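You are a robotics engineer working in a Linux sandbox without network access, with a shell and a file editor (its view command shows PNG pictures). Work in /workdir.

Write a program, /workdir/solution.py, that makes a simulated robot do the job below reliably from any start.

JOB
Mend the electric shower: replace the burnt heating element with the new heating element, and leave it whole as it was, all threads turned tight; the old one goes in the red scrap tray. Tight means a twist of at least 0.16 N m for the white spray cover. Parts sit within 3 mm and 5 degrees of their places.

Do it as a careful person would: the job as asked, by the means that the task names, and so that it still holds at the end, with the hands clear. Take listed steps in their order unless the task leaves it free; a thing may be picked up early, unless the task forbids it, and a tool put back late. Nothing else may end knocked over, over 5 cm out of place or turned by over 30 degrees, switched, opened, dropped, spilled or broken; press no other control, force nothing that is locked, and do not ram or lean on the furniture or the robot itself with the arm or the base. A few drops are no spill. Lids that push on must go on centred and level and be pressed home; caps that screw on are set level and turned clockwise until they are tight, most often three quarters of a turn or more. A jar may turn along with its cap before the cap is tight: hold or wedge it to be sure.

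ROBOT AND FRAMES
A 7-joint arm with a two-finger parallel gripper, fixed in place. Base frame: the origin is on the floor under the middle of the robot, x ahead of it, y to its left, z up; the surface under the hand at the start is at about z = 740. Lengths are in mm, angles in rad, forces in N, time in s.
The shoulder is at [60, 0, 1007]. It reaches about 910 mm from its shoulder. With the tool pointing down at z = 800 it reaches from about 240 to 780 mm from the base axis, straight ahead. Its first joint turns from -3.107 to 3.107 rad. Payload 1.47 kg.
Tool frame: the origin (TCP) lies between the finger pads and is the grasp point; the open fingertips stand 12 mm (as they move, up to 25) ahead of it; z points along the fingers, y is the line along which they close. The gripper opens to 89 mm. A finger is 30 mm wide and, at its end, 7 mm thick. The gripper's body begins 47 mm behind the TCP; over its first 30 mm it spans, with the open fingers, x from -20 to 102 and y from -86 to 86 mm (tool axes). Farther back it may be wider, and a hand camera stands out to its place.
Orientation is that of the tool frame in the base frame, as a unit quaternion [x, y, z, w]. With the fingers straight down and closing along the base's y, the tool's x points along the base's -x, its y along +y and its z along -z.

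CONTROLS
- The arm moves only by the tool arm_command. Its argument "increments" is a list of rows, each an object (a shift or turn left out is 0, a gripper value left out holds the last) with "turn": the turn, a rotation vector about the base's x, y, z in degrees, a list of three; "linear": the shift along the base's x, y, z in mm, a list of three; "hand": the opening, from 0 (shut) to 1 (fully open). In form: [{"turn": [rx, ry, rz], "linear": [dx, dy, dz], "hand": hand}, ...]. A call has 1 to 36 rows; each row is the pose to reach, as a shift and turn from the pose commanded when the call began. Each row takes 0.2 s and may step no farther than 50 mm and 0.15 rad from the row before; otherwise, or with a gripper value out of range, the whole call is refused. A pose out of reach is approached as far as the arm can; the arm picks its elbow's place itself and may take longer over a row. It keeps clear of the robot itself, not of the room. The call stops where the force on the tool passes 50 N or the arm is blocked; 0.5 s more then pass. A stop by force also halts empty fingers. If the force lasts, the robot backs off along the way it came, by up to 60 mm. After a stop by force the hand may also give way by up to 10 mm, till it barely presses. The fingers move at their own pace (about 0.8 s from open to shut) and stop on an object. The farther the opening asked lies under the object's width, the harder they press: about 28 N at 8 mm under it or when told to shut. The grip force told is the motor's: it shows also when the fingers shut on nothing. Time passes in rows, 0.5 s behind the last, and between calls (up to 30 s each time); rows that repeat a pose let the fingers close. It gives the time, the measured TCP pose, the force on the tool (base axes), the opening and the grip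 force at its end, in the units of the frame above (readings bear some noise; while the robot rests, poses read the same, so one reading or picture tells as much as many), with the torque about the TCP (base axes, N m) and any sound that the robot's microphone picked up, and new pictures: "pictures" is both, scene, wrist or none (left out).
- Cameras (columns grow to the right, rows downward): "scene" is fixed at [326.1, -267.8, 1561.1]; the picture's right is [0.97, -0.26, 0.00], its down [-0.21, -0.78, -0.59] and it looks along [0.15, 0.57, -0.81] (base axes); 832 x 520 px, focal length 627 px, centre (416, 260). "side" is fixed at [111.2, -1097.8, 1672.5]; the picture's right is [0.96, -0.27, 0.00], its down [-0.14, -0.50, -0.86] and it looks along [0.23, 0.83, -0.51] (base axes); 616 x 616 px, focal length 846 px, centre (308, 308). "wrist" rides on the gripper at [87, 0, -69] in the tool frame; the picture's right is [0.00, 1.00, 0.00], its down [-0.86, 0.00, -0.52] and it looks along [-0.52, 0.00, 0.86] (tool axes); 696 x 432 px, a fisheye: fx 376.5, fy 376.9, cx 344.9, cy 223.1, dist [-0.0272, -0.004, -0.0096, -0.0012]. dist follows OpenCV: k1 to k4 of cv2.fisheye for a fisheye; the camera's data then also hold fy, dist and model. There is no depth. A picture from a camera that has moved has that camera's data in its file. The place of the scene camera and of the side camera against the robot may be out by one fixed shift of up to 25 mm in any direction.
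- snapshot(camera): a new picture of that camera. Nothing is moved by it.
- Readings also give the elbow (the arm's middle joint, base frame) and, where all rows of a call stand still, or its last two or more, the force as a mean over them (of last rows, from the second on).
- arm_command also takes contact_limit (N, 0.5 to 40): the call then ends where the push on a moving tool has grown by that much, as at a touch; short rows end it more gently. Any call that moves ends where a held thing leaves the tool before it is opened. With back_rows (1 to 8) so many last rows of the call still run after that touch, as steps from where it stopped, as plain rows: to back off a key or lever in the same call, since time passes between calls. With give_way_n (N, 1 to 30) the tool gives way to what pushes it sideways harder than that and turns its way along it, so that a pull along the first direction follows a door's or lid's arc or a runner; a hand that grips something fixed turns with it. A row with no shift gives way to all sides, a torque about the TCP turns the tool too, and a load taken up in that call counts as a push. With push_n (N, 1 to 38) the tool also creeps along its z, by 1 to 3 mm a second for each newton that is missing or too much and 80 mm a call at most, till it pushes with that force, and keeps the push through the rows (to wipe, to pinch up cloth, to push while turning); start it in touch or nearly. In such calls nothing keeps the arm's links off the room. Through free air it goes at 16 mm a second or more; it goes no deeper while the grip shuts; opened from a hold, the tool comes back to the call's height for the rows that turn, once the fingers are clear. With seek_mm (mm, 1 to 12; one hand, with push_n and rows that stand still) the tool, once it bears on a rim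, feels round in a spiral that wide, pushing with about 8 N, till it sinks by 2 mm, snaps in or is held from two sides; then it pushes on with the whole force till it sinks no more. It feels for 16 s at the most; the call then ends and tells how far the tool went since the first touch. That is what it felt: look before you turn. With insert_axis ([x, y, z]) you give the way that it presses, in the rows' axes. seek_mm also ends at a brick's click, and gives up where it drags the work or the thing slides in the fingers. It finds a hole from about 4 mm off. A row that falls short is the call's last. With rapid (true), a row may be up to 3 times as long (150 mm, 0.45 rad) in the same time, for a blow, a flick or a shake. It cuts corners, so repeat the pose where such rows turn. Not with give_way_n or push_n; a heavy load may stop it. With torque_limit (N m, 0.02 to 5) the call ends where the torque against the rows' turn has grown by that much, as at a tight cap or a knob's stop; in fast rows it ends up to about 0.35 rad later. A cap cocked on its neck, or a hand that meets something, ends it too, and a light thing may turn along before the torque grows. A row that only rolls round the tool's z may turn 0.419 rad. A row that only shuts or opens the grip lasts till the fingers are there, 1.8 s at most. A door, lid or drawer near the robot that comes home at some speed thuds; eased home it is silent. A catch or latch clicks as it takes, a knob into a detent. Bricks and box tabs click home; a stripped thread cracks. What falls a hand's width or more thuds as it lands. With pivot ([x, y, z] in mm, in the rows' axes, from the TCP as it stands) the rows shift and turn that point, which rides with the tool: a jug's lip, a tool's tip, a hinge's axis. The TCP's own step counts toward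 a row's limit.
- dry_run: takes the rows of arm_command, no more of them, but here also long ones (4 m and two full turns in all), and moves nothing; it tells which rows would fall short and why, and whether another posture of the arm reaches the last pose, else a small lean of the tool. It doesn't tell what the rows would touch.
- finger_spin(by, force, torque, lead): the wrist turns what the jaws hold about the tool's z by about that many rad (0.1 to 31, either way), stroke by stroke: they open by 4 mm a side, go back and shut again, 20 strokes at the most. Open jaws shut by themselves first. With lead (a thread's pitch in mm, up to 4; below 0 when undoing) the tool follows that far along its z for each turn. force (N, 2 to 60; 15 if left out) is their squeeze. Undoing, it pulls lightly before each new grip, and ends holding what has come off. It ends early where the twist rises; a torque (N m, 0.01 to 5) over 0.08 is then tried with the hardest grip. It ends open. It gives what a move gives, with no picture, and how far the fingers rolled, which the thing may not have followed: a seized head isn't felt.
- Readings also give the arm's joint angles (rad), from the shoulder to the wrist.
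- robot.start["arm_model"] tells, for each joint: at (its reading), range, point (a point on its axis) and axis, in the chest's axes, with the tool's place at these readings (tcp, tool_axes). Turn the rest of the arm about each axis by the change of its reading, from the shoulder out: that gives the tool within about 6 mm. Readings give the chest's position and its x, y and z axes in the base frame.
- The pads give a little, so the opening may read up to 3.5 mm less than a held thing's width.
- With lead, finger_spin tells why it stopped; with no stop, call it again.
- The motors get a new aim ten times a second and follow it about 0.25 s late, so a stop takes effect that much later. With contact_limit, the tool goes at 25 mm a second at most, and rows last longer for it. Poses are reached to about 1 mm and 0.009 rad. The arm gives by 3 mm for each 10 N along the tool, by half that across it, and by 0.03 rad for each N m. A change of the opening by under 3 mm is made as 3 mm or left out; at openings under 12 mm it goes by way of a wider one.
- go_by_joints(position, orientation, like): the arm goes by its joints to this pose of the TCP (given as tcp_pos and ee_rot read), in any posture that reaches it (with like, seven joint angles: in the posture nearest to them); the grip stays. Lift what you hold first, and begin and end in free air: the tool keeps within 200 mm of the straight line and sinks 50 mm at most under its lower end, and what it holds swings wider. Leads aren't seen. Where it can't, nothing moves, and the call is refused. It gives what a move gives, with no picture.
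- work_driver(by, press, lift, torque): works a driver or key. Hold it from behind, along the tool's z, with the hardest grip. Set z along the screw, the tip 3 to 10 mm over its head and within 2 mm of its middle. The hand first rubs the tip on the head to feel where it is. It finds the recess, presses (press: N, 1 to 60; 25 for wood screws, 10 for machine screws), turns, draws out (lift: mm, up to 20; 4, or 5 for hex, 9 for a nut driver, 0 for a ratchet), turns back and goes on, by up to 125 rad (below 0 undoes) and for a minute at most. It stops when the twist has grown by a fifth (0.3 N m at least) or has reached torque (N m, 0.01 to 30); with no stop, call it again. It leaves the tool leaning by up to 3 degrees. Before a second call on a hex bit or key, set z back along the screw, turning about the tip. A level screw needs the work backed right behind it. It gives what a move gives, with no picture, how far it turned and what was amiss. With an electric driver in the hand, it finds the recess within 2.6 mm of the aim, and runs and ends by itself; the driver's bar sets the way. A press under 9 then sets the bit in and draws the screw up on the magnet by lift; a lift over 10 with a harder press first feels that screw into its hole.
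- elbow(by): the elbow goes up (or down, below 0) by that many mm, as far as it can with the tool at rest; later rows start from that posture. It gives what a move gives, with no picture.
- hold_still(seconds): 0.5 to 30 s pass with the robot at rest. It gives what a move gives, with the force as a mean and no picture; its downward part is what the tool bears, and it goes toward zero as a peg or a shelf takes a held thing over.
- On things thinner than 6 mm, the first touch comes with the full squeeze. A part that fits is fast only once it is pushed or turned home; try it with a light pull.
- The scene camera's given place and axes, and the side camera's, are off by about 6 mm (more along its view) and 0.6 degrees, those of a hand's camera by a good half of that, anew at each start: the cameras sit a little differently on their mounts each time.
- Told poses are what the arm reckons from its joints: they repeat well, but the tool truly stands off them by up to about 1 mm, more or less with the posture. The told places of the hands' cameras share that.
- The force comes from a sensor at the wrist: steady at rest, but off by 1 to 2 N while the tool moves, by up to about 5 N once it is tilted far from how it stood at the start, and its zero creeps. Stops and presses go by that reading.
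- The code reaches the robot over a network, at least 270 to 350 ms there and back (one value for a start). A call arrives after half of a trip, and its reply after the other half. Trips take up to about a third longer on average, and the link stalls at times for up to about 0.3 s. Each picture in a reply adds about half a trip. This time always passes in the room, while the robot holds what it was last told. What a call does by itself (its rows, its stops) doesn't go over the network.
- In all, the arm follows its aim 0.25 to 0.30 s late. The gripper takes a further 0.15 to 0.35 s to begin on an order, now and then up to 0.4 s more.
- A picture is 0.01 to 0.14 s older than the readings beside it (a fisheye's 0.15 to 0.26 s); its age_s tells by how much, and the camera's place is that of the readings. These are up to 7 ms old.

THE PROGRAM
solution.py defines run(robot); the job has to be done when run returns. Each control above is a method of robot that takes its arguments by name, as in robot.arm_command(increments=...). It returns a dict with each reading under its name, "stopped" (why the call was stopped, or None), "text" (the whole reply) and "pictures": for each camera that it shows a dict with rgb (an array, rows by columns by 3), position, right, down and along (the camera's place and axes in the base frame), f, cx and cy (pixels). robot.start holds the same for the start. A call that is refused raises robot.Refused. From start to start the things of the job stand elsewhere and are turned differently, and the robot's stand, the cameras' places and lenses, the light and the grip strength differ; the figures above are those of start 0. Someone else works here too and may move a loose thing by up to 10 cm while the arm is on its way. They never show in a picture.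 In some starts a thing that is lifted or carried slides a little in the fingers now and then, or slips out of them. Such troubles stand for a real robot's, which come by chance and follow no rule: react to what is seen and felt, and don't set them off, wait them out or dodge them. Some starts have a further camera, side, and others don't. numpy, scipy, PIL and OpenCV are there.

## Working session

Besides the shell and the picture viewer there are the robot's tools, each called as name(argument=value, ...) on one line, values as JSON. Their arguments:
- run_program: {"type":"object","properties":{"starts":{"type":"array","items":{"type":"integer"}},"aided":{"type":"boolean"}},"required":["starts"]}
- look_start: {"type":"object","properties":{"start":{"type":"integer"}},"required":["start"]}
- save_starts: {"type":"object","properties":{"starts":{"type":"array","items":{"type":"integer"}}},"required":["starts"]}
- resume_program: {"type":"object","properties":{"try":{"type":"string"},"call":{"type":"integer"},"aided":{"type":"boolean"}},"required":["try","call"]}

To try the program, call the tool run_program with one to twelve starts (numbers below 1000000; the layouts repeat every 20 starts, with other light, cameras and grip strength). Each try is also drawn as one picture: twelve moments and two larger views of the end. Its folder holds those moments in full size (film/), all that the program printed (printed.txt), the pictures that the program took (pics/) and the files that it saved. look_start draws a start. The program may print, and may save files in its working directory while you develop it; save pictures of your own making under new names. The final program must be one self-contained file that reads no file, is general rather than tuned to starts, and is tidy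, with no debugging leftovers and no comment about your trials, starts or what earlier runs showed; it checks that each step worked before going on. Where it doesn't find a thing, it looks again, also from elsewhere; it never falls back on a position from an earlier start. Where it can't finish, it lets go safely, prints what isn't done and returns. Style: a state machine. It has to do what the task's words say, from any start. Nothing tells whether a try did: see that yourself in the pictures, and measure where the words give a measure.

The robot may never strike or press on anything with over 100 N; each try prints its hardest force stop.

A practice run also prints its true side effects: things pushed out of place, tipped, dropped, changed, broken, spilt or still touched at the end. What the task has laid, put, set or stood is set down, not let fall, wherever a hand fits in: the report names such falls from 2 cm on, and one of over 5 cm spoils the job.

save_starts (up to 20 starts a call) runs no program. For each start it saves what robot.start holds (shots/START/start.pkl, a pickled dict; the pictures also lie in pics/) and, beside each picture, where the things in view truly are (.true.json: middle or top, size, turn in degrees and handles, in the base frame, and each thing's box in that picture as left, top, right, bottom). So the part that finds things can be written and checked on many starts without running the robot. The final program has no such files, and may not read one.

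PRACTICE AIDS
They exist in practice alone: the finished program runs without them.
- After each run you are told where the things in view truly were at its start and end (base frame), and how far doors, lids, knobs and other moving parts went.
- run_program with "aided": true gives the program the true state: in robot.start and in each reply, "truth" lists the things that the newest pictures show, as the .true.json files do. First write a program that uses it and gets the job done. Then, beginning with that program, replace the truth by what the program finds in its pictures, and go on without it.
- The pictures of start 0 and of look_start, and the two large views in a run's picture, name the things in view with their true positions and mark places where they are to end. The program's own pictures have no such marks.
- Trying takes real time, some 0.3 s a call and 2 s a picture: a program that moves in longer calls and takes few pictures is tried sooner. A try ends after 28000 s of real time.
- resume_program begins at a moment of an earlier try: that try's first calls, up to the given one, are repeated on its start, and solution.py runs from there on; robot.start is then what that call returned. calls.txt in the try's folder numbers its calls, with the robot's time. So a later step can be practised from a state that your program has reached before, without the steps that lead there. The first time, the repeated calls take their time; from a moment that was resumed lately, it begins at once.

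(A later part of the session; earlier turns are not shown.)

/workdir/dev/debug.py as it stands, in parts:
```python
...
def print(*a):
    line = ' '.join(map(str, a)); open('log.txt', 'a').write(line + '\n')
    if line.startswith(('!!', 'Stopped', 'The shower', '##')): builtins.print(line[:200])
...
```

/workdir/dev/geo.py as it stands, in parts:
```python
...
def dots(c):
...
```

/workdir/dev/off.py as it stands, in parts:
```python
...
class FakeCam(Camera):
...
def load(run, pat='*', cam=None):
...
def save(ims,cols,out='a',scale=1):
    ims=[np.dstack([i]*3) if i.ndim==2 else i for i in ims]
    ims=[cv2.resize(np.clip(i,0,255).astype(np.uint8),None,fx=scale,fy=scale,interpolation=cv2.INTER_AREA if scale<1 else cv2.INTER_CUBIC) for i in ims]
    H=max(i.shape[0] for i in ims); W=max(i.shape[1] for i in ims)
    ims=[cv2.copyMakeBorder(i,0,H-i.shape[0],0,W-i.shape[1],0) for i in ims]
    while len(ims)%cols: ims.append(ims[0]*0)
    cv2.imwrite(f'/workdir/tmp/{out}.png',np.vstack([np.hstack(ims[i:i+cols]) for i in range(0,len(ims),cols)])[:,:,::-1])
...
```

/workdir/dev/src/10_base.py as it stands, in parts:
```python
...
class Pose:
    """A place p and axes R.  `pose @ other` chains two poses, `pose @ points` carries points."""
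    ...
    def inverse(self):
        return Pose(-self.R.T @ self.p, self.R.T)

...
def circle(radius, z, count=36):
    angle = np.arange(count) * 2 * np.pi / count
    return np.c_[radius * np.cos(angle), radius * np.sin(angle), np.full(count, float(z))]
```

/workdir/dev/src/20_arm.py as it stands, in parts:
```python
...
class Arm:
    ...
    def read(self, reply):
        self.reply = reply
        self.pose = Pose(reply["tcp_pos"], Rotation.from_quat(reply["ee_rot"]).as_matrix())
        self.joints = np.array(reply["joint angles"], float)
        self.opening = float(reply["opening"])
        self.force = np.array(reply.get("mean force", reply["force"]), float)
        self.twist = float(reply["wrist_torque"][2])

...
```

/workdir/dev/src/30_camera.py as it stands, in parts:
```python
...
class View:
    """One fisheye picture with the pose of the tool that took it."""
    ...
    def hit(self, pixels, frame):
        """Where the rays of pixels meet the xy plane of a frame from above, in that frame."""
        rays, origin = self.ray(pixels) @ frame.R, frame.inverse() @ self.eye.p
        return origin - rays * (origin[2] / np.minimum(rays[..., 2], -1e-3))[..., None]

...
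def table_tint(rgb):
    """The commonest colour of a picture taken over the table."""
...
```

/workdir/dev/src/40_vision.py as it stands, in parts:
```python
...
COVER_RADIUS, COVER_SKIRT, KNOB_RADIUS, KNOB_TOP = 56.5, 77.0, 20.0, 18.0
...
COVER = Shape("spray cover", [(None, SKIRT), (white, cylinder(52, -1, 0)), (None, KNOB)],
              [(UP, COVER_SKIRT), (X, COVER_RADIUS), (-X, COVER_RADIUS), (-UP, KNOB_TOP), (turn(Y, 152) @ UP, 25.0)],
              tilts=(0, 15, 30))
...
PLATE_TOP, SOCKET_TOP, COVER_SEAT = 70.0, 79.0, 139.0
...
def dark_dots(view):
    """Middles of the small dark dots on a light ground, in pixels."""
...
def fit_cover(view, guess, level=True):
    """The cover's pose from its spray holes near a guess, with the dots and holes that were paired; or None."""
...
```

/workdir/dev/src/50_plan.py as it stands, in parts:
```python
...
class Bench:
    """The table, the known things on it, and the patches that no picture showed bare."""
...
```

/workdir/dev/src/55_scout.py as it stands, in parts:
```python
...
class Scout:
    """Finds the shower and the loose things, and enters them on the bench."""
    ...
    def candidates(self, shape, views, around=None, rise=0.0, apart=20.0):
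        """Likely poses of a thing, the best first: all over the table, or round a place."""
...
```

View /workdir/tmp/a.png

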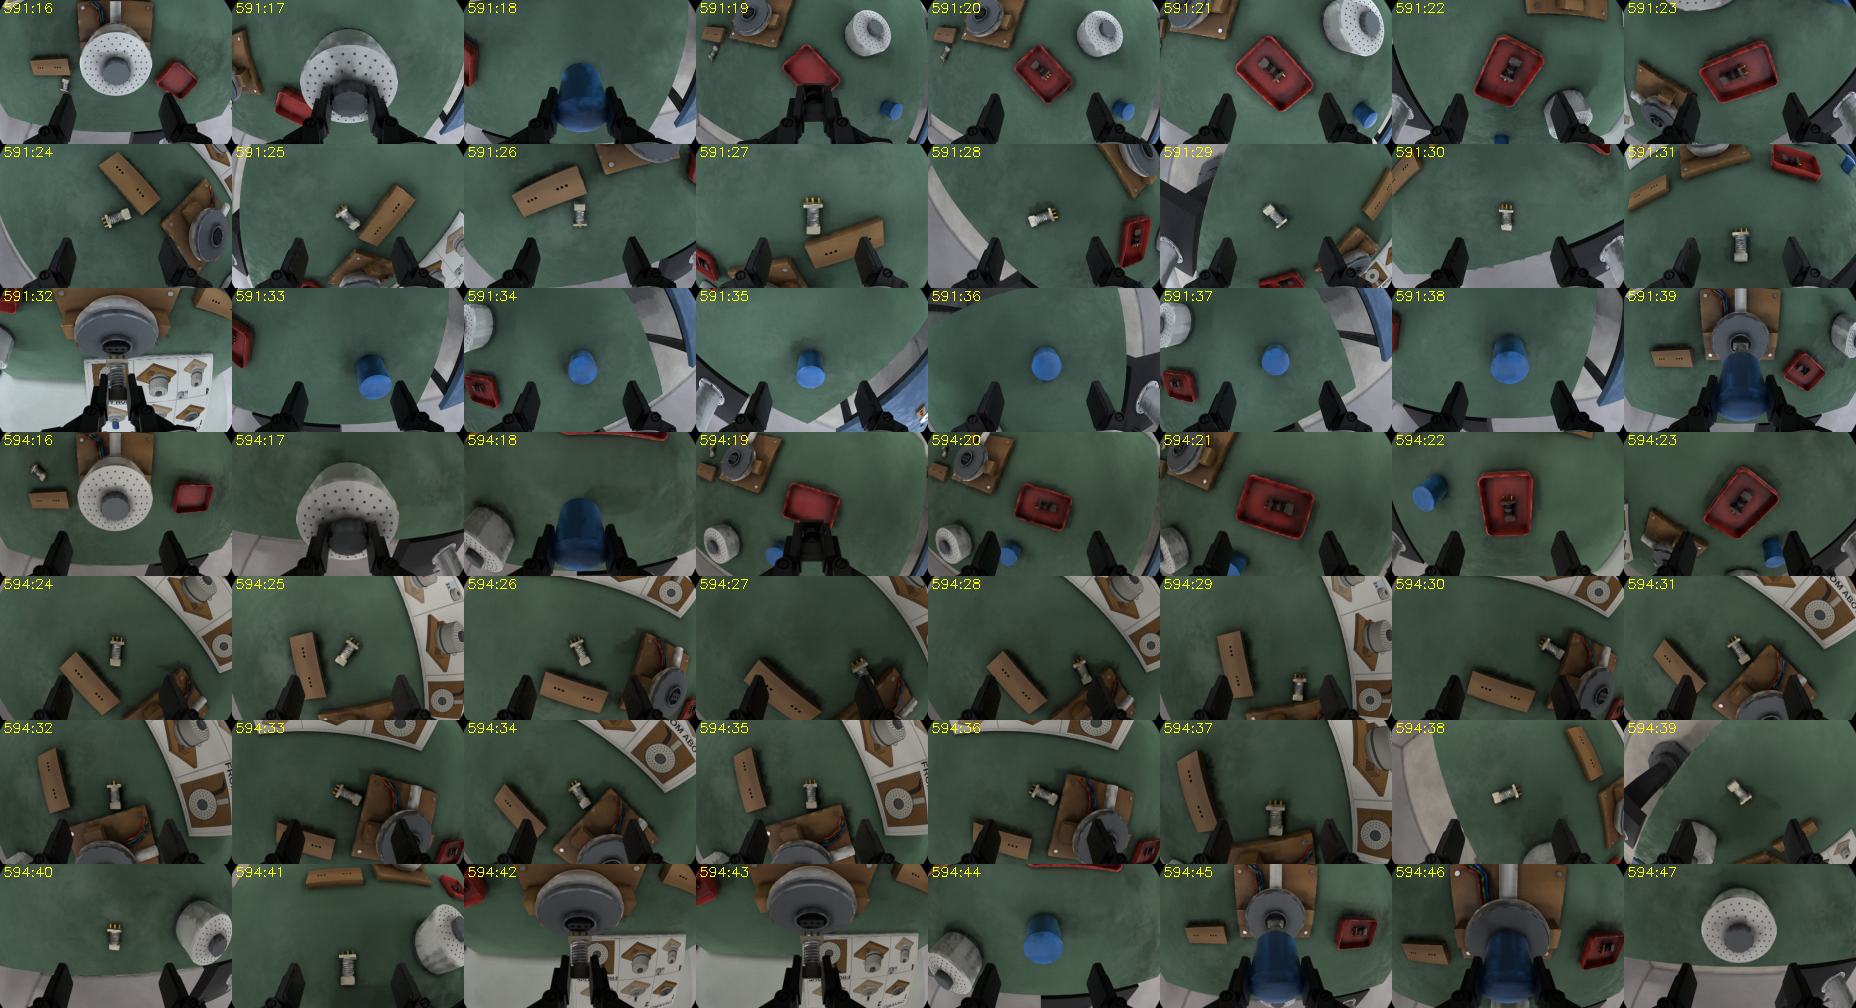

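View /workdir/tmp/b.png

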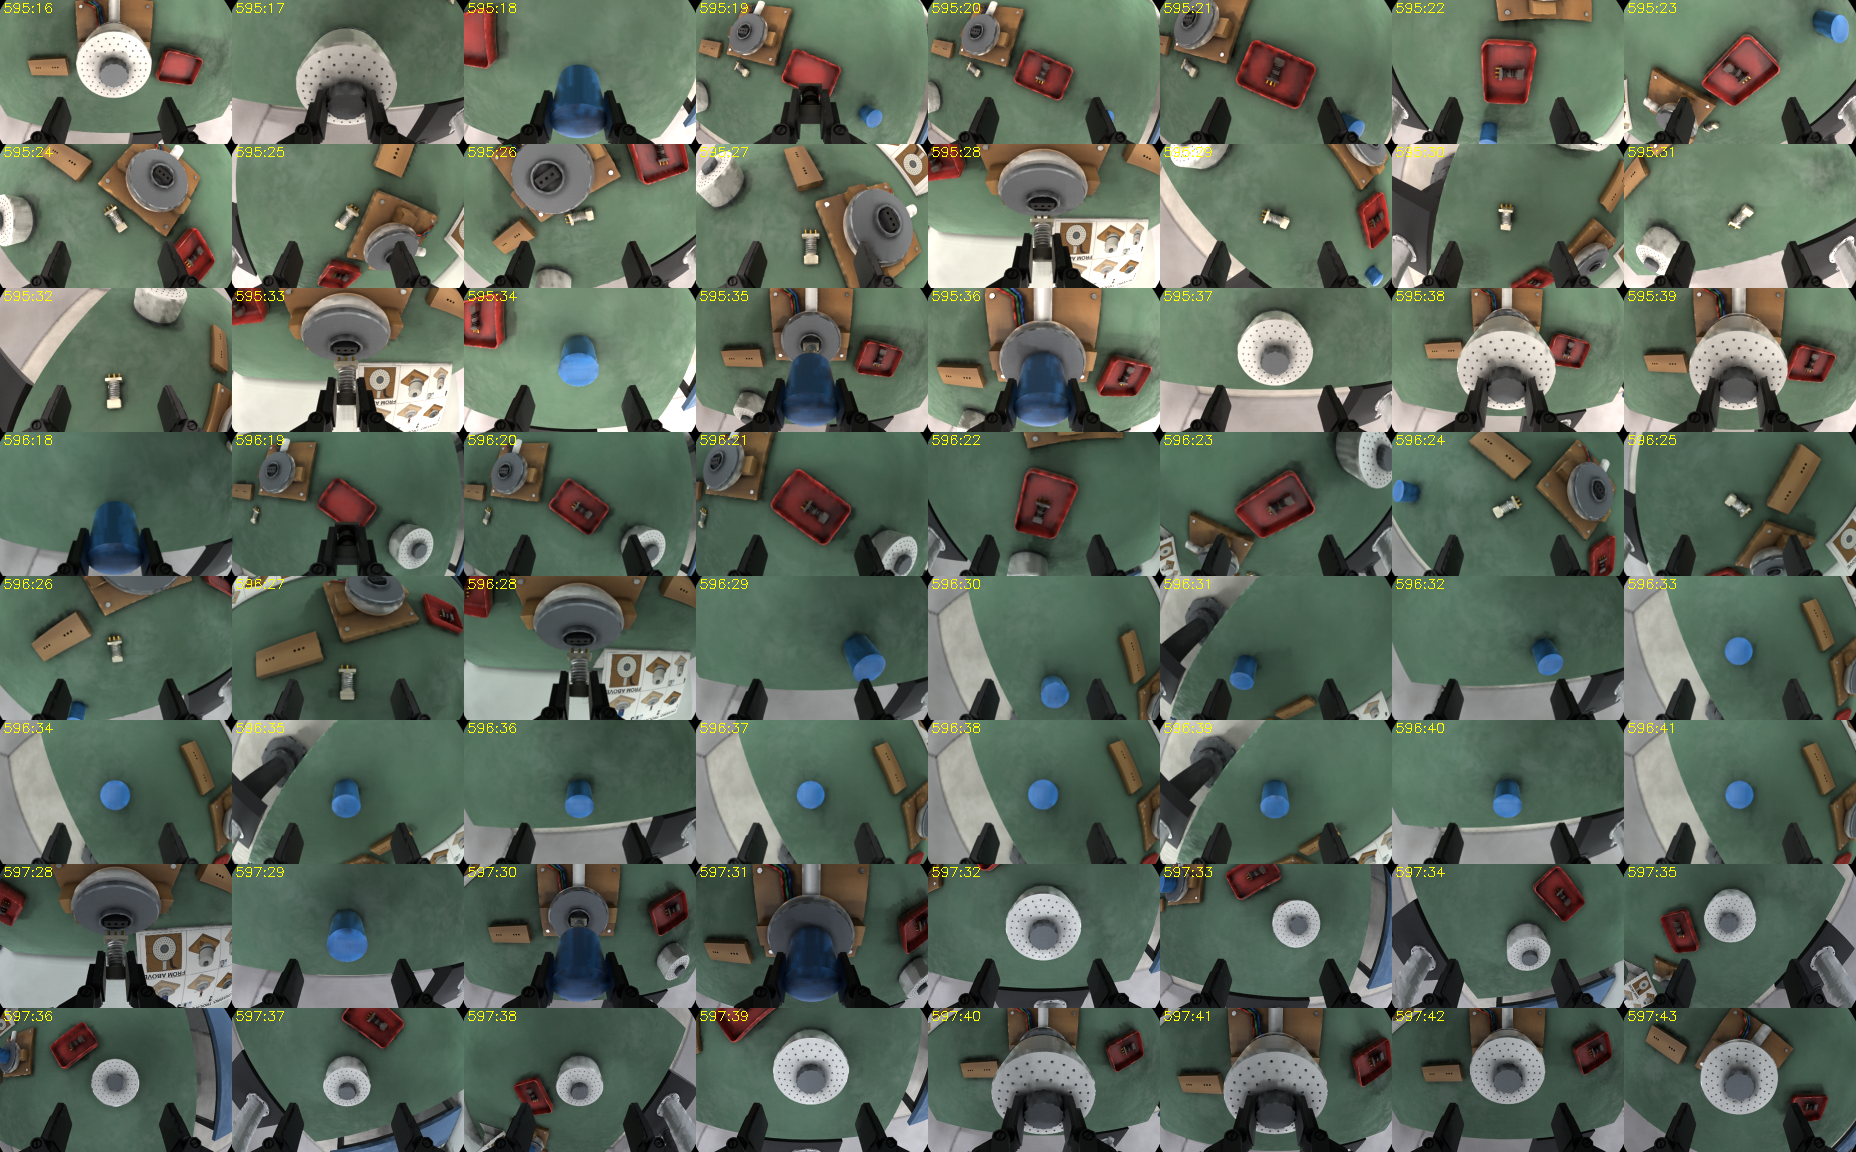

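View /workdir/tmp/c.png

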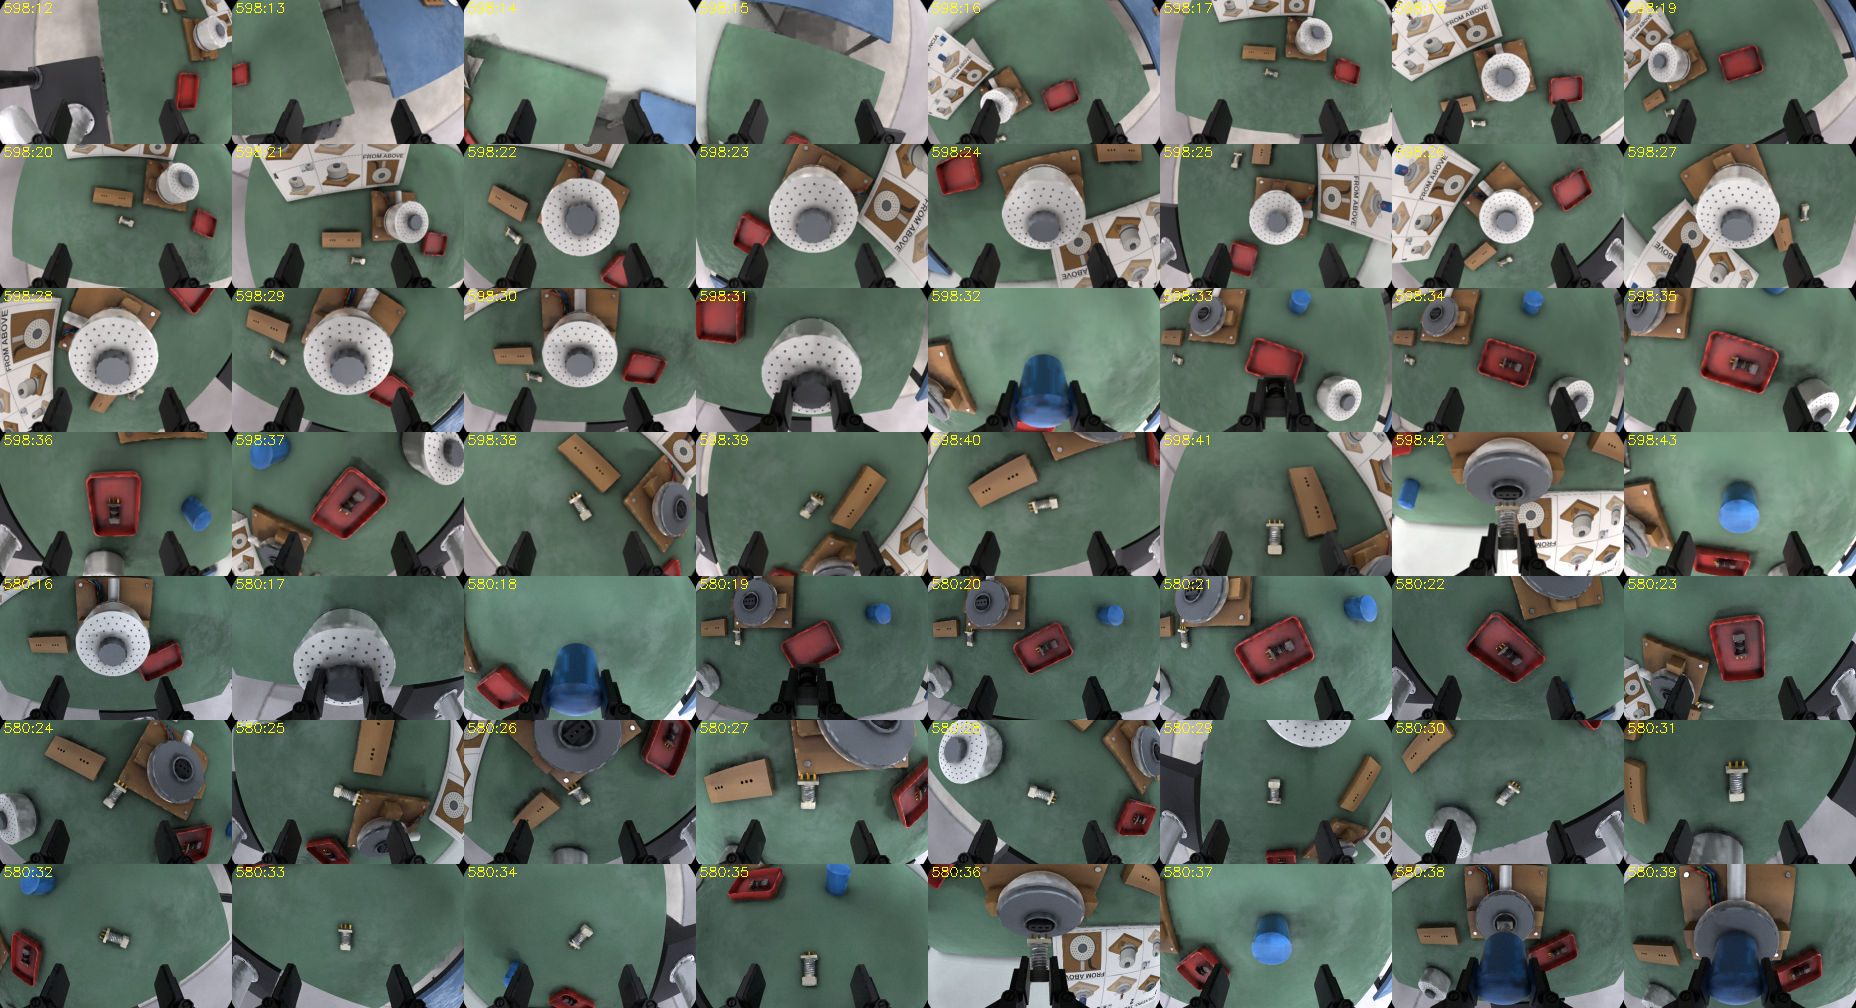

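```bash
cd /workdir; python3 dev/mont.py $(ls runs/056_start598/pics/*wrist.png | head -20) -c 5 -s 0.5 -g 1.0; cat dev/off.py; ls runs/056_start598/pics | head -12
```

```text
"""offline loader"""
import glob, pickle, os, sys, time
for f in sorted(glob.glob('/workdir/dev/src/*.py')): exec(compile(open(f).read(), f, 'exec'))
np.set_printoptions(precision=2, suppress=True, linewidth=170)
LAY=pickle.load(open('/workdir/dev/layouts.pkl','rb'))
class FakeCam(Camera):
    def __init__(s): pass
def load(run, pat='*', cam=None):
    out=[]; fs=sorted(glob.glob(f'/workdir/runs/{run}/[0-9]*_{pat}.pkl')) if isinstance(pat,str) else [glob.glob(f'/workdir/runs/{run}/{i:03d}_*.pkl')[0] for i in pat]
    for f in fs:
        d=pickle.load(open(f,'rb'))
        if True:
            cam=FakeCam(); cam.mount=Pose(*d['mount'])
            cam.tint=d.get('tint')
            if cam.tint is None and 'table_tint' in globals(): cam.tint=table_tint(pickle.load(open(f'/workdir/shots/{int(run.split("start")[1])%20}/start.pkl','rb'))['pictures']['wrist']['rgb'])
        v=View(d['pic'],Pose(d['p'],d['R']),d['opening'],cam,d.get('load',())); v.d=d; v.name=os.path.basename(f)[:-4]
        v.truth={t['name']:t for t in d['truth'] or [] if 'centre' in t}; out.append(v)
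    return out
RUNS=sorted([os.path.basename(f) for f in glob.glob('/workdir/runs/019_*')+glob.glob('/workdir/runs/020_*')],key=lambda s:int(s.split('start')[1]))
def save(ims,cols,out='a',scale=1):
    ims=[np.dstack([i]*3) if i.ndim==2 else i for i in ims]
    ims=[cv2.resize(np.clip(i,0,255).astype(np.uint8),None,fx=scale,fy=scale,interpolation=cv2.INTER_AREA if scale<1 else cv2.INTER_CUBIC) for i in ims]
    H=max(i.shape[0] for i in ims); W=max(i.shape[1] for i in ims)
    ims=[cv2.copyMakeBorder(i,0,H-i.shape[0],0,W-i.shape[1],0) for i in ims]
    while len(ims)%cols: ims.append(ims[0]*0)
    cv2.imwrite(f'/workdir/tmp/{out}.png',np.vstack([np.hstack(ims[i:i+cols]) for i in range(0,len(ims),cols)])[:,:,::-1])
SHAPES={s.name:s for s in (NEW_ELEMENT,BURNT_ELEMENT,CUP,COVER,TRAY,BOARD,SHOWER_BODY,ROBOT)}
def job_from(run,n=1):
    d=pickle.load(open(f'/workdir/runs/{run}/bench{n:02d}.pkl','rb')); P=lambda p:p and Pose(*p)
    j=Job.__new__(Job); a=j.arm=Arm.__new__(Arm); a.kinematics=Kinematics(d['start']); a.pose=a.aim=P(d['pose']); a.joints=d['q']; a.opening=d['opening']; a.holding=d['holding']
    j.camera=FakeCam(); j.camera.arm=a; j.camera.mount=P(d['mount']); b=j.bench=Bench(d['height']); b.table=d['table']; b.gap_to_unknown=d['gap']
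    for k,p in d['poses'].items(): b.put(SHAPES[k],P(p))
    j.pilot=Pilot(a,j.camera,b); j.scout=Scout(j.pilot); j.scout.shower=P(d['shower']); j.part=SHAPES[d['part']]; j.in_hand=None; j.failed_grasps=[]; j.step=d['step']; j.fitting=j.step>2
    if d['in_hand']: j.carry(P(d['in_hand']))
    return j
000_scene.json
000_scene.png
000_side.json
000_side.png
000_wrist.json
000_wrist.png
002_wrist.json
002_wrist.png
005_wrist.json
005_wrist.png
007_wrist.json
007_wrist.png
```

View /workdir/tmp/a.png

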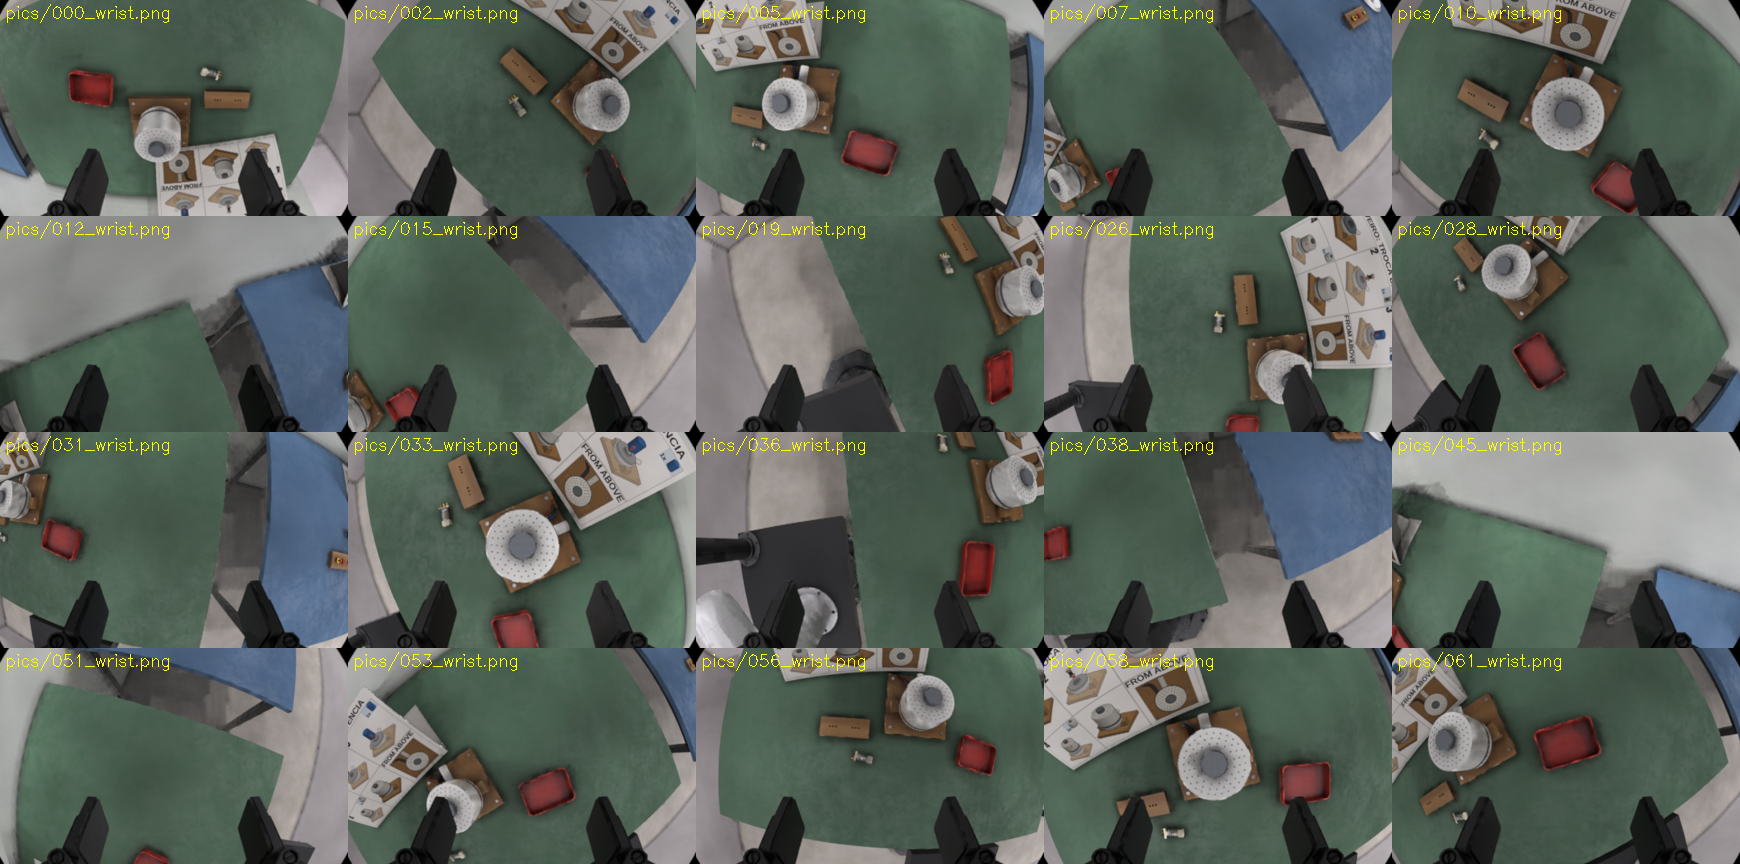

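```bash
cd /workdir/dev; cat >> off.py <<'E'

import json
MOUNT=Pose([87,0,-69],Rotation.from_matrix(np.array([[0,1,0],[-0.857,0,-0.515],[-0.515,0,0.857]]).T).as_matrix())
def pics(run, idx=None, opening=88.8):
    fs=sorted(glob.glob(f'/workdir/runs/{run}/pics/*_wrist.png'))
    rd=lambda f: cv2.imread(f)[:,:,::-1].copy()
    cam=FakeCam(); cam.mount=MOUNT; cam.tint=table_tint(rd(fs[0])); out=[]
    for f in ([fs[i] for i in idx] if idx is not None else fs):
        p=json.load(open(f[:-4]+'.json')); p['rgb']=rd(f)
        eye=Pose(p['position'],Rotation.from_matrix(np.array([p['right'],p['down'],p['along']]).T).as_matrix())
        v=View(p,eye@MOUNT.inverse(),opening,cam); v.name=os.path.basename(f)[:3]; out.append(v)
    return out
E
cat > z1.py <<'E'
exec(open('/workdir/dev/off.py').read())
vs=pics('056_start598')
s=Scout.__new__(Scout); s.bench=Bench(740.0)
for sw,cl in (((1,2,3),4),((8,9,10),11),((15,16,17),18)):
    g=s.candidates(COVER,[vs[i] for i in sw],rise=COVER_SEAT-COVER_SKIRT)
    print([x.p for x in g])
    v=vs[cl]; dots=dark_dots(v); near=dots[np.linalg.norm(v.hit(dots,g[0]),axis=1)<70]
    f=fit_cover(v,g[0]); print(v.name,len(dots),len(near),f and (f[0].p,len(f[1])), v.eye.p)
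    f=fit_cover(v,Pose([570,250,879])); print('true guess',f and (f[0].p,len(f[1])))
    im=cv2.resize(v.rgb,None,fx=3,fy=3,interpolation=cv2.INTER_CUBIC)
    for d in near: cv2.circle(im,tuple((d*3+1).round().astype(int)),6,(255,0,0),1)
    globals().setdefault('ims',[]).append(im[350:950,750:1350])
save(ims,3)
E
OMP_NUM_THREADS=1 python3 z1.py
```

```text
[array([568., 254., 879.]), array([ 908., -320.,  879.]), array([200., 318., 879.]), array([ 436., -324.,  879.])]
010 35 16 None [ 568.8  253.8 1159.5]
true guess None
[array([568., 252., 879.]), array([214., 144., 879.]), array([ 316., -416.,  879.]), array([ 906., -310.,  879.])]
033 40 21 None [ 569.1  250.5 1159.4]
true guess None
[array([572., 246., 879.]), array([ 294., -416.,  879.]), array([ 292., -326.,  879.]), array([716., 558., 879.])]
058 51 29 (array([567.75, 249.62, 880.94]), 22) [ 573.4  245.6 1159.5]
true guess (array([567.75, 249.62, 880.94]), 22)
```

View /workdir/tmp/a.png

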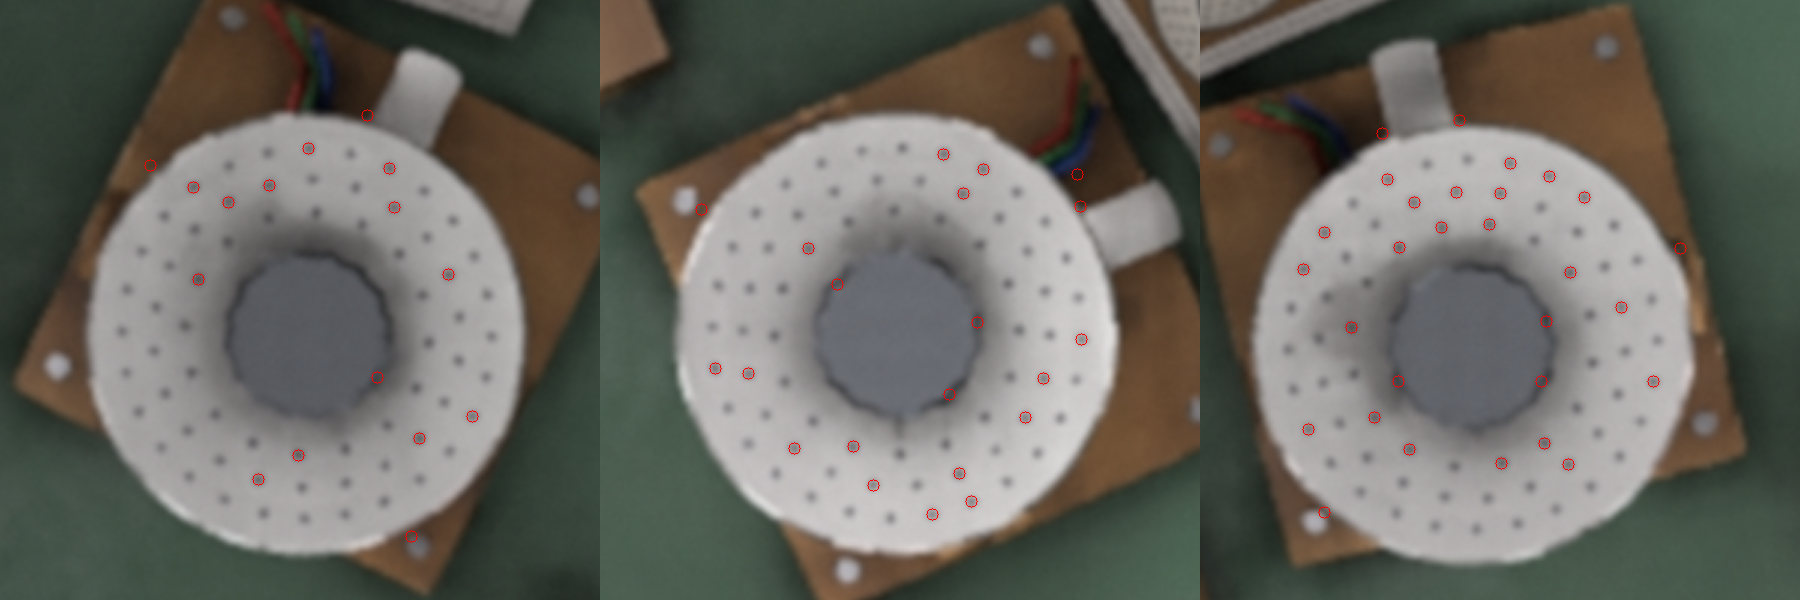

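```bash
cd /workdir/dev; nproc; ls ../runs | wc -l; cat > z2.py <<'E'
exec(open('/workdir/dev/off.py').read())
from multiprocessing import Pool
def depth_of(view):
    level = cv2.GaussianBlur(view.rgb.astype(np.float32).mean(2), (0, 0), 1.0)
    ground = cv2.morphologyEx(level, cv2.MORPH_CLOSE, cv2.getStructuringElement(cv2.MORPH_ELLIPSE, (13, 13)))
    return (ground - level) / np.maximum(ground, 60) * view.clear
def one(run):
    try:
        v=pics(run,[4])[0]
    except Exception as e: return None
    if not 1140<v.eye.p[2]<1180: return None
    g=Pose([v.eye.p[0],v.eye.p[1],879])
    d=depth_of(v); 
    pk=np.argwhere((d==ndimage.maximum_filter(d,7))&(d>0.01))[:,::-1]
    r=np.linalg.norm(v.hit(pk,g),axis=1); pk=pk[(r>27)&(r<50)]
    val=np.sort(d[pk[:,1],pk[:,0]])[::-1]
    f=fit_cover(v,g)
    return run,np.median(val[:60]),val[55] if len(val)>55 else 0,val[75] if len(val)>75 else 0,len(f[1]) if f else 0
runs={}
for r in sorted(os.listdir('/workdir/runs')):
    if 'start' in r and os.path.isdir(f'/workdir/runs/{r}/pics') and int(r[:3])>=30: runs[r.split('start')[1]]=r
res=[x for x in Pool(4).map(one,list(runs.values())) if x]
res.sort(key=lambda x:x[1]); print(len(res))
for x in res[:14]+res[len(res)//2:len(res)//2+1]+res[-2:]: print(x[0],*(f'{y:.3f}' for y in x[1:4]),x[4])
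print('noise max',sorted(x[3] for x in res)[-8:])
pickle.dump([x[0] for x in res],open('blur_order.pkl','wb'))
E
OMP_NUM_THREADS=1 python3 z2.py
```

```text
2
226
119
056_start598 0.165 0.000 0.000 0
041_start409 0.167 0.148 0.000 17
046_start462 0.168 0.046 0.000 24
054_start577 0.172 0.152 0.000 0
056_start596 0.176 0.019 0.000 32
040_start12 0.182 0.162 0.000 32
056_start592 0.183 0.155 0.015 33
051_start529 0.184 0.160 0.000 33
050_start468 0.185 0.018 0.000 35
056_start599 0.186 0.159 0.000 39
040_start2 0.186 0.160 0.000 39
043_start422 0.193 0.153 0.000 46
052_start548 0.195 0.172 0.000 44
054_start572 0.195 0.041 0.000 54
044_start430 0.232 0.132 0.011 64
051_start530 0.295 0.138 0.000 66
040_start16 0.301 0.122 0.010 50
noise max [np.float32(0.017215831), np.float32(0.017640125), np.float32(0.017885922), np.float32(0.01821814), np.float32(0.01906475), np.float32(0.020240245), np.float32(0.020865167), np.float32(0.02128235)]
```

```bash
cd /workdir/dev; ls ../runs/054_start577 | head -70 | tr '\n' ' '; cat debug.py | head -120
```

```text
000_survey-sweep.pkl 001_survey-sweep.pkl 002_survey-sweep.pkl 003_survey-survey.pkl 004_survey-survey.pkl 005_survey-survey.pkl 006_survey-survey.pkl 007_gauge-calibrate.pkl 008_gauge-calibrate.pkl 009_gauge-calibrate.pkl 010_gauge-calibrate.pkl 011_gauge-calibrate.pkl 012_gauge-calibrate.pkl 013_gauge-calibrate.pkl 014_gauge-calibrate.pkl 015_unscrew-approach.pkl 016_park-look_in_hand.pkl 017_park-look_in_hand.pkl 018_scrap-examine.pkl 019_scrap-examine.pkl 020_locate-examine.pkl 021_locate-examine.pkl 022_locate-examine.pkl 023_locate-examine.pkl 024_locate-examine.pkl 025_locate-examine.pkl 026_pick-approach.pkl 027_plug-find_holes.pkl 028_locate-examine.pkl 029_locate-examine.pkl 030_locate-examine.pkl 031_pick-approach.pkl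 032_plug-find_holes.pkl 033_pick-approach.pkl 034_pick-examine.pkl 035_pick-examine.pkl 036_pick-examine.pkl 037_pick-tell_ends.pkl 038_pick-examine.pkl 039_pick-examine.pkl 040_pick-examine.pkl 041_pick-tell_ends.pkl 042_locate-examine.pkl 043_locate-examine.pkl 044_locate-examine.pkl 045_locate-tell_ends.pkl 046_pick-approach.pkl 047_set_on-look_in_hand.pkl 048_set_on-look_in_hand.pkl 049_pick-approach.pkl 050_set_on-look_in_hand.pkl 051_set_on-look_in_hand.pkl 052_tighten-approach.pkl 053_inspect-inspect.pkl bench01.pkl bench02.pkl calls.txt film film.png log.txt pics printed.txt solution.py 
# ======== development hooks
import pickle, sys, time, functools, traceback, builtins
np.set_printoptions(precision=2, suppress=True, linewidth=200)
_N = [0]; STATE = ['v']; _CALLS = [0]; _G = globals(); _AG = [0]; _J = [None]; TRUTH = {}
def _look(self, load=()):
    reply = self.arm.robot.snapshot(camera="wrist"); _CALLS[0] += 1
    picture = reply["pictures"]["wrist"]
    self.truth = {t['name']: t for t in reply.get("truth") or [] if 'centre' in t}; TRUTH.update(self.truth)
    fr = sys._getframe(1)
    while fr.f_code.co_name in ('new', 'look_at', '<listcomp>') and fr.f_back: fr = fr.f_back
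    tag = STATE[0] + '-' + fr.f_code.co_name; j = _J[0]
    pickle.dump(dict(pic=picture, p=self.arm.pose.p, R=self.arm.pose.R, opening=self.arm.opening, truth=reply.get('truth'), tint=self.tint, load=load,
                     mount=(self.mount.p, self.mount.R), q=self.arm.joints, t=self.arm.reply['t'], part=j and j.part.name, height=j and j.bench.height,
                     floor=fr.f_locals.get('floor'), shower=j and j.scout.shower and (j.scout.shower.p, j.scout.shower.R)), open('%03d_%s.pkl' % (_N[0], tag), 'wb'))
    view = View(picture, self.arm.pose, self.arm.opening, self, load); view.n = _N[0]; view.truth = self.truth
    _N[0] += 1
    return view
Camera.look = _look
NAMES = {'blue cup': 'blue chamber cup', 'spray cover': 'white spray cover', 'scrap tray': 'red scrap tray'}
def _truth(view, shape): return view.truth.get(NAMES.get(shape.name, shape.name))
def _vs(view, shape, pose):
    t = _truth(view, shape)
    if not pose: return 'None truth %s' % (t and (t['centre'], t['yaw'], t['tilt']),)
    c = pose @ ([0, 0, -29.5] if shape.name == COVER.name else [0, 0, 0])
    return 'at %s tilt %.1f' % (c.round(1), tilt_of(pose.R[:, 2])) + (' err %s (yaw %s tilt %s)' % ((c - t['centre']).round(1), t['yaw'], t['tilt']) if t else '')
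def _wrap(owner, name, after=None, before=None):
    old = getattr(owner, name) if not isinstance(owner, dict) else owner[name]
    @functools.wraps(old)
    def new(*a, **k):
        if before: before(*a, **k)
        r = old(*a, **k)
        if after: after(r, *a, **k)
        return r
    if isinstance(owner, dict): owner[name] = new
    else: setattr(owner, name, new)
_D = [0]
def _dump(j):
    b = j.bench; P = lambda p: p and (p.p, p.R); _D[0] += 1
    if _D[0] > 12: return
    start = {k: v for k, v in j.arm.robot.start.items() if k in ('arm_model', 'chest position', 'chest axes')}
    pickle.dump(dict(start=start, poses={s.name: P(p) for s, p in b.poses.items()}, table=b.table, gap=b.gap_to_unknown.astype(np.float32), height=b.height, shower=P(j.scout.shower), part=j.part.name,
                     in_hand=P(j.in_hand), pose=P(j.arm.pose), q=j.arm.joints, opening=j.arm.opening, holding=j.arm.holding, mount=P(j.camera.mount), step=j.step), open('bench%02d.pkl' % _D[0], 'wb'))
def _state(name):
    old = getattr(Job, name)
    @functools.wraps(old)
    def new(self):
        STATE[0] = name; _J[0] = self
        if name not in ('decide', 'advance'): print('== %s %s t=%.0f call %d' % (name, self.part.name.split()[0], self.arm.reply['t'], _CALLS[0]))
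        try: return old(self)
        except (Trouble, self.arm.robot.Refused) as e:
            print('!! %d %s: %s | p %s op %.0f call %d' % (self.step, name, e, self.arm.pose.p.round(), self.arm.opening, _CALLS[0]))
            _dump(self)
            print('   q', self.arm.joints, [f.name for f in traceback.extract_tb(e.__traceback__) if f.name != 'new'])
            if 'short' in str(e) or 'slipped' in str(e): print('   ', self.arm.reply['text'][-500:].split('elbow')[-1].split('chest pos')[0].replace('\n', ' | '))
            raise
    setattr(Job, name, new)
_names = list(Job.__dict__)
for _n in _names[_names.index('survey'):]:
    if callable(Job.__dict__[_n]) and Job.__dict__[_n].__code__.co_argcount == 1: _state(_n)
def _read(r, self, reply):
    if reply is not self.robot.start: _CALLS[0] += 1
    if 'heard' in reply['text']: print('   HEARD', reply['text'].split('heard:')[1].split('\n')[0], 't', reply['t'], 'call', _CALLS[0], self.pose.p)
_wrap(Arm, 'read', _read)
_wrap(_G, 'fit_shape', lambda r, *a, **k: _AG.__setitem__(0, r[1]))
_wrap(_G, 'measure', lambda r, views, shape, guess: print('   measure', views[-1].n, shape.name, _vs(views[-1], shape, r), 'agree %s' % _AG[0] if shape is not COVER else ''))
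_wrap(Scout, 'examine', lambda r, self, shape, *a: print('   examined', _N[0], shape.name, _vs(self.camera, shape, r), 'agree %s' % _AG[0]))
_wrap(Bench, 'bears', lambda r, self, shape, points, within: r or within != 15 or print('   not borne', points.mean(0)))
_wrap(_G, 'is_closed_end', lambda r, view, shape, face: print('   closed end', r, '%.3f' % np.std(view.brightness(face @ np.vstack([circle(radius, 0) for radius in (4, 8, 12, 16, 20)]))), np.sum(np.linalg.norm(view.hit(dark_dots(view), face), axis=1) < 52), view.n, 'face tilt %.0f' % tilt_of(face.R[:, 2])))
_wrap(_G, 'calibrate', lambda r, cam, *a: print('   calibrated', r.p, cam.mount.p))
_wrap(Scout, 'chart', lambda r, self, *a: print('   shower', self.shower.p, round(heading_of(self.shower.R[:, 0]), 2)))
_wrap(Scout, 'socket_is_empty', lambda r, *a: print('   socket empty', r))
_wrap(Pilot, 'unwind', before=lambda self: print('   UNWIND', self.arm.pose.p, self.arm.joints), after=lambda r, self: print('   unwound', self.arm.joints))
_wrap(Fitter, 'touch_down', lambda r, self, *a, **k: print('   touch %.1f' % r, self.arm.pose.p, 'F', self.arm.force))
_wrap(Fitter, 'shut', lambda r, self, *a: STATE[0] in ('unscrew', 'tighten') or print('   shut', self.arm.opening, 'gf', self.arm.reply['grasp_force'], 'p', self.arm.pose.p))
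_wrap(Fitter, 'look_in_hand', lambda r, self: self.part in ELEMENTS or print('   in hand', r, _N[0] - 1, self.in_hand.p, 'pitch %.1f' % self.pitches()[0], _vs(self.camera, self.part, self.arm.pose @ self.in_hand), _AG[0]))
_wrap(Fitter, 'best', lambda r, self, e: print('   grasp', r.pose.p, 'pitch %.0f' % (np.degrees(np.arcsin(r.pose.R[2, 0]))), 'heading %.0f' % heading_of(np.cross(r.pose.R[:, 1], -UP)), r.opening, r.width, 'cost %.1f' % r.cost, 'feel' * bool(r.feel), 'ready' * bool(r.ready)))
_wrap(Fitter, 'parking', lambda r, self: print('   parking', r[0], 'heading %.0f pitch %.0f' % r[1:]))
_wrap(Arm, 'bear', lambda r, self, f, *a, **k: print('   bear', f, self.pose.p, 'F', self.force, self.reply['text'].split('chest axes')[1].split('\n', 1)[-1][:200] if 'seek_mm' in k else ''))
_wrap(_G, 'find_pins', lambda r, view, e: print('   pins', view.n, None if r is None else (e.inverse() @ r.p, view.hand.inverse() @ r.p), _AG[0], (lambda t: t and (t['centre'], t['tilt']))(_truth(view, NEW_ELEMENT))))
_wrap(_G, 'find_socket', lambda r, view, s: print('   holes', r and s.inverse() @ r.p))
def _trace(r, self, poses, opening=None, **k):
    if STATE[0] == 'plug' and k.get('contact_limit') in (3, 6):
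        loc = sys._getframe(2).f_back.f_locals
        print('   tap', r, self.pose.p, 'aimed', poses[-1].p, 'F', self.force, (loc['socket'].inverse() @ self.pose @ loc['tips']) if 'belief' in loc else '')
    if len(poses) > 3 and not k and np.linalg.norm(self.pose.p - self.aim.p) > 2: print('   OFF', self.pose.p - self.aim.p, self.force)
_wrap(Arm, 'trace', _trace)
_wrap(Fitter, 'turn_knob', lambda r, self, *a, **k: r and print('   tight at', a, self.arm.twist))
_wrap(Fitter, 'release', before=lambda self, *a: print('   release', self.part.name, self.arm.pose.p, 'T', self.arm.twist))
_wrap(_G, 'fit_cover', lambda r, view, guess, level=True: STATE[0] == 'inspect' and print('   inspect', r and (r[0].p - guess.p, tilt_of(r[0].R[:, 2]))))
def print(*a):
    line = ' '.join(map(str, a)); open('log.txt', 'a').write(line + '\n')
    if line.startswith(('!!', 'Stopped', 'The shower', '##')): builtins.print(line[:200])
# ---- drop tests: open the fingers somewhere along a carry
DROPS = {}
_RNG = [None]; _PLAN = [None]
_old_trace = Arm.trace
def _drop_trace(self, poses, opening=None, **limits):
    j = _J[0]
    if _RNG[0] is None: _RNG[0] = np.random.default_rng(int(self.robot.start['pictures']['wrist']['rgb'].astype(int).sum()) + DROPS.get('seed', 0))
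    if j is None or not j.in_hand or not self.holding: _PLAN[0] = None; return _old_trace(self, poses, opening, **limits)
    if _PLAN[0] is None:
        key = j.step; DROPS.setdefault('done', {}); n = DROPS['done'].get(key, 0)
        _PLAN[0] = _RNG[0].uniform(*DROPS.get('range', (0, 500))) if n < DROPS.get('most', 1) and _RNG[0].random() < DROPS.get(key, 0) else 1e9
    way = np.cumsum([np.linalg.norm(b.p - a.p) for a, b in zip([self.aim] + poses, poses)])
    if limits or way[-1] < _PLAN[0]: _PLAN[0] -= way[-1]; return _old_trace(self, poses, opening, **limits)
    k = int(np.argmax(way >= _PLAN[0])); first = max(0, k - 14)
    if first: _old_trace(self, poses[:first], opening)
    part = poses[first:k + 3]
    rows = [{"linear": s[:3].tolist(), "turn": np.degrees(s[3:]).tolist()} for s in map(self.aim.step_to, part)]
    rows[k - first]['hand'] = min(self.opening + 12, 89) / 89
    self.holding = False; self.read(self.robot.arm_command(increments=rows + rows[-1:] * 3)); self.aim = self.pose
    DROPS['done'][j.step] = DROPS['done'].get(j.step, 0) + 1
    T = {}
    for cam in ('scene', 'wrist'): T.update({t['name']: t for t in self.robot.snapshot(camera=cam).get('truth') or [] if 'centre' in t}); _CALLS[0] += 1
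    t = T.get(NAMES.get(j.part.name, j.part.name)); s = j.scout.shower.p
    print('## drop', j.step, 'at', (poses[k].p - s).round(), '->', t and ((np.array(t['centre']) - s).round(), t['tilt']))
    raise Trouble("the part has slipped from the fingers (test)")
Arm.trace = _drop_trace
```

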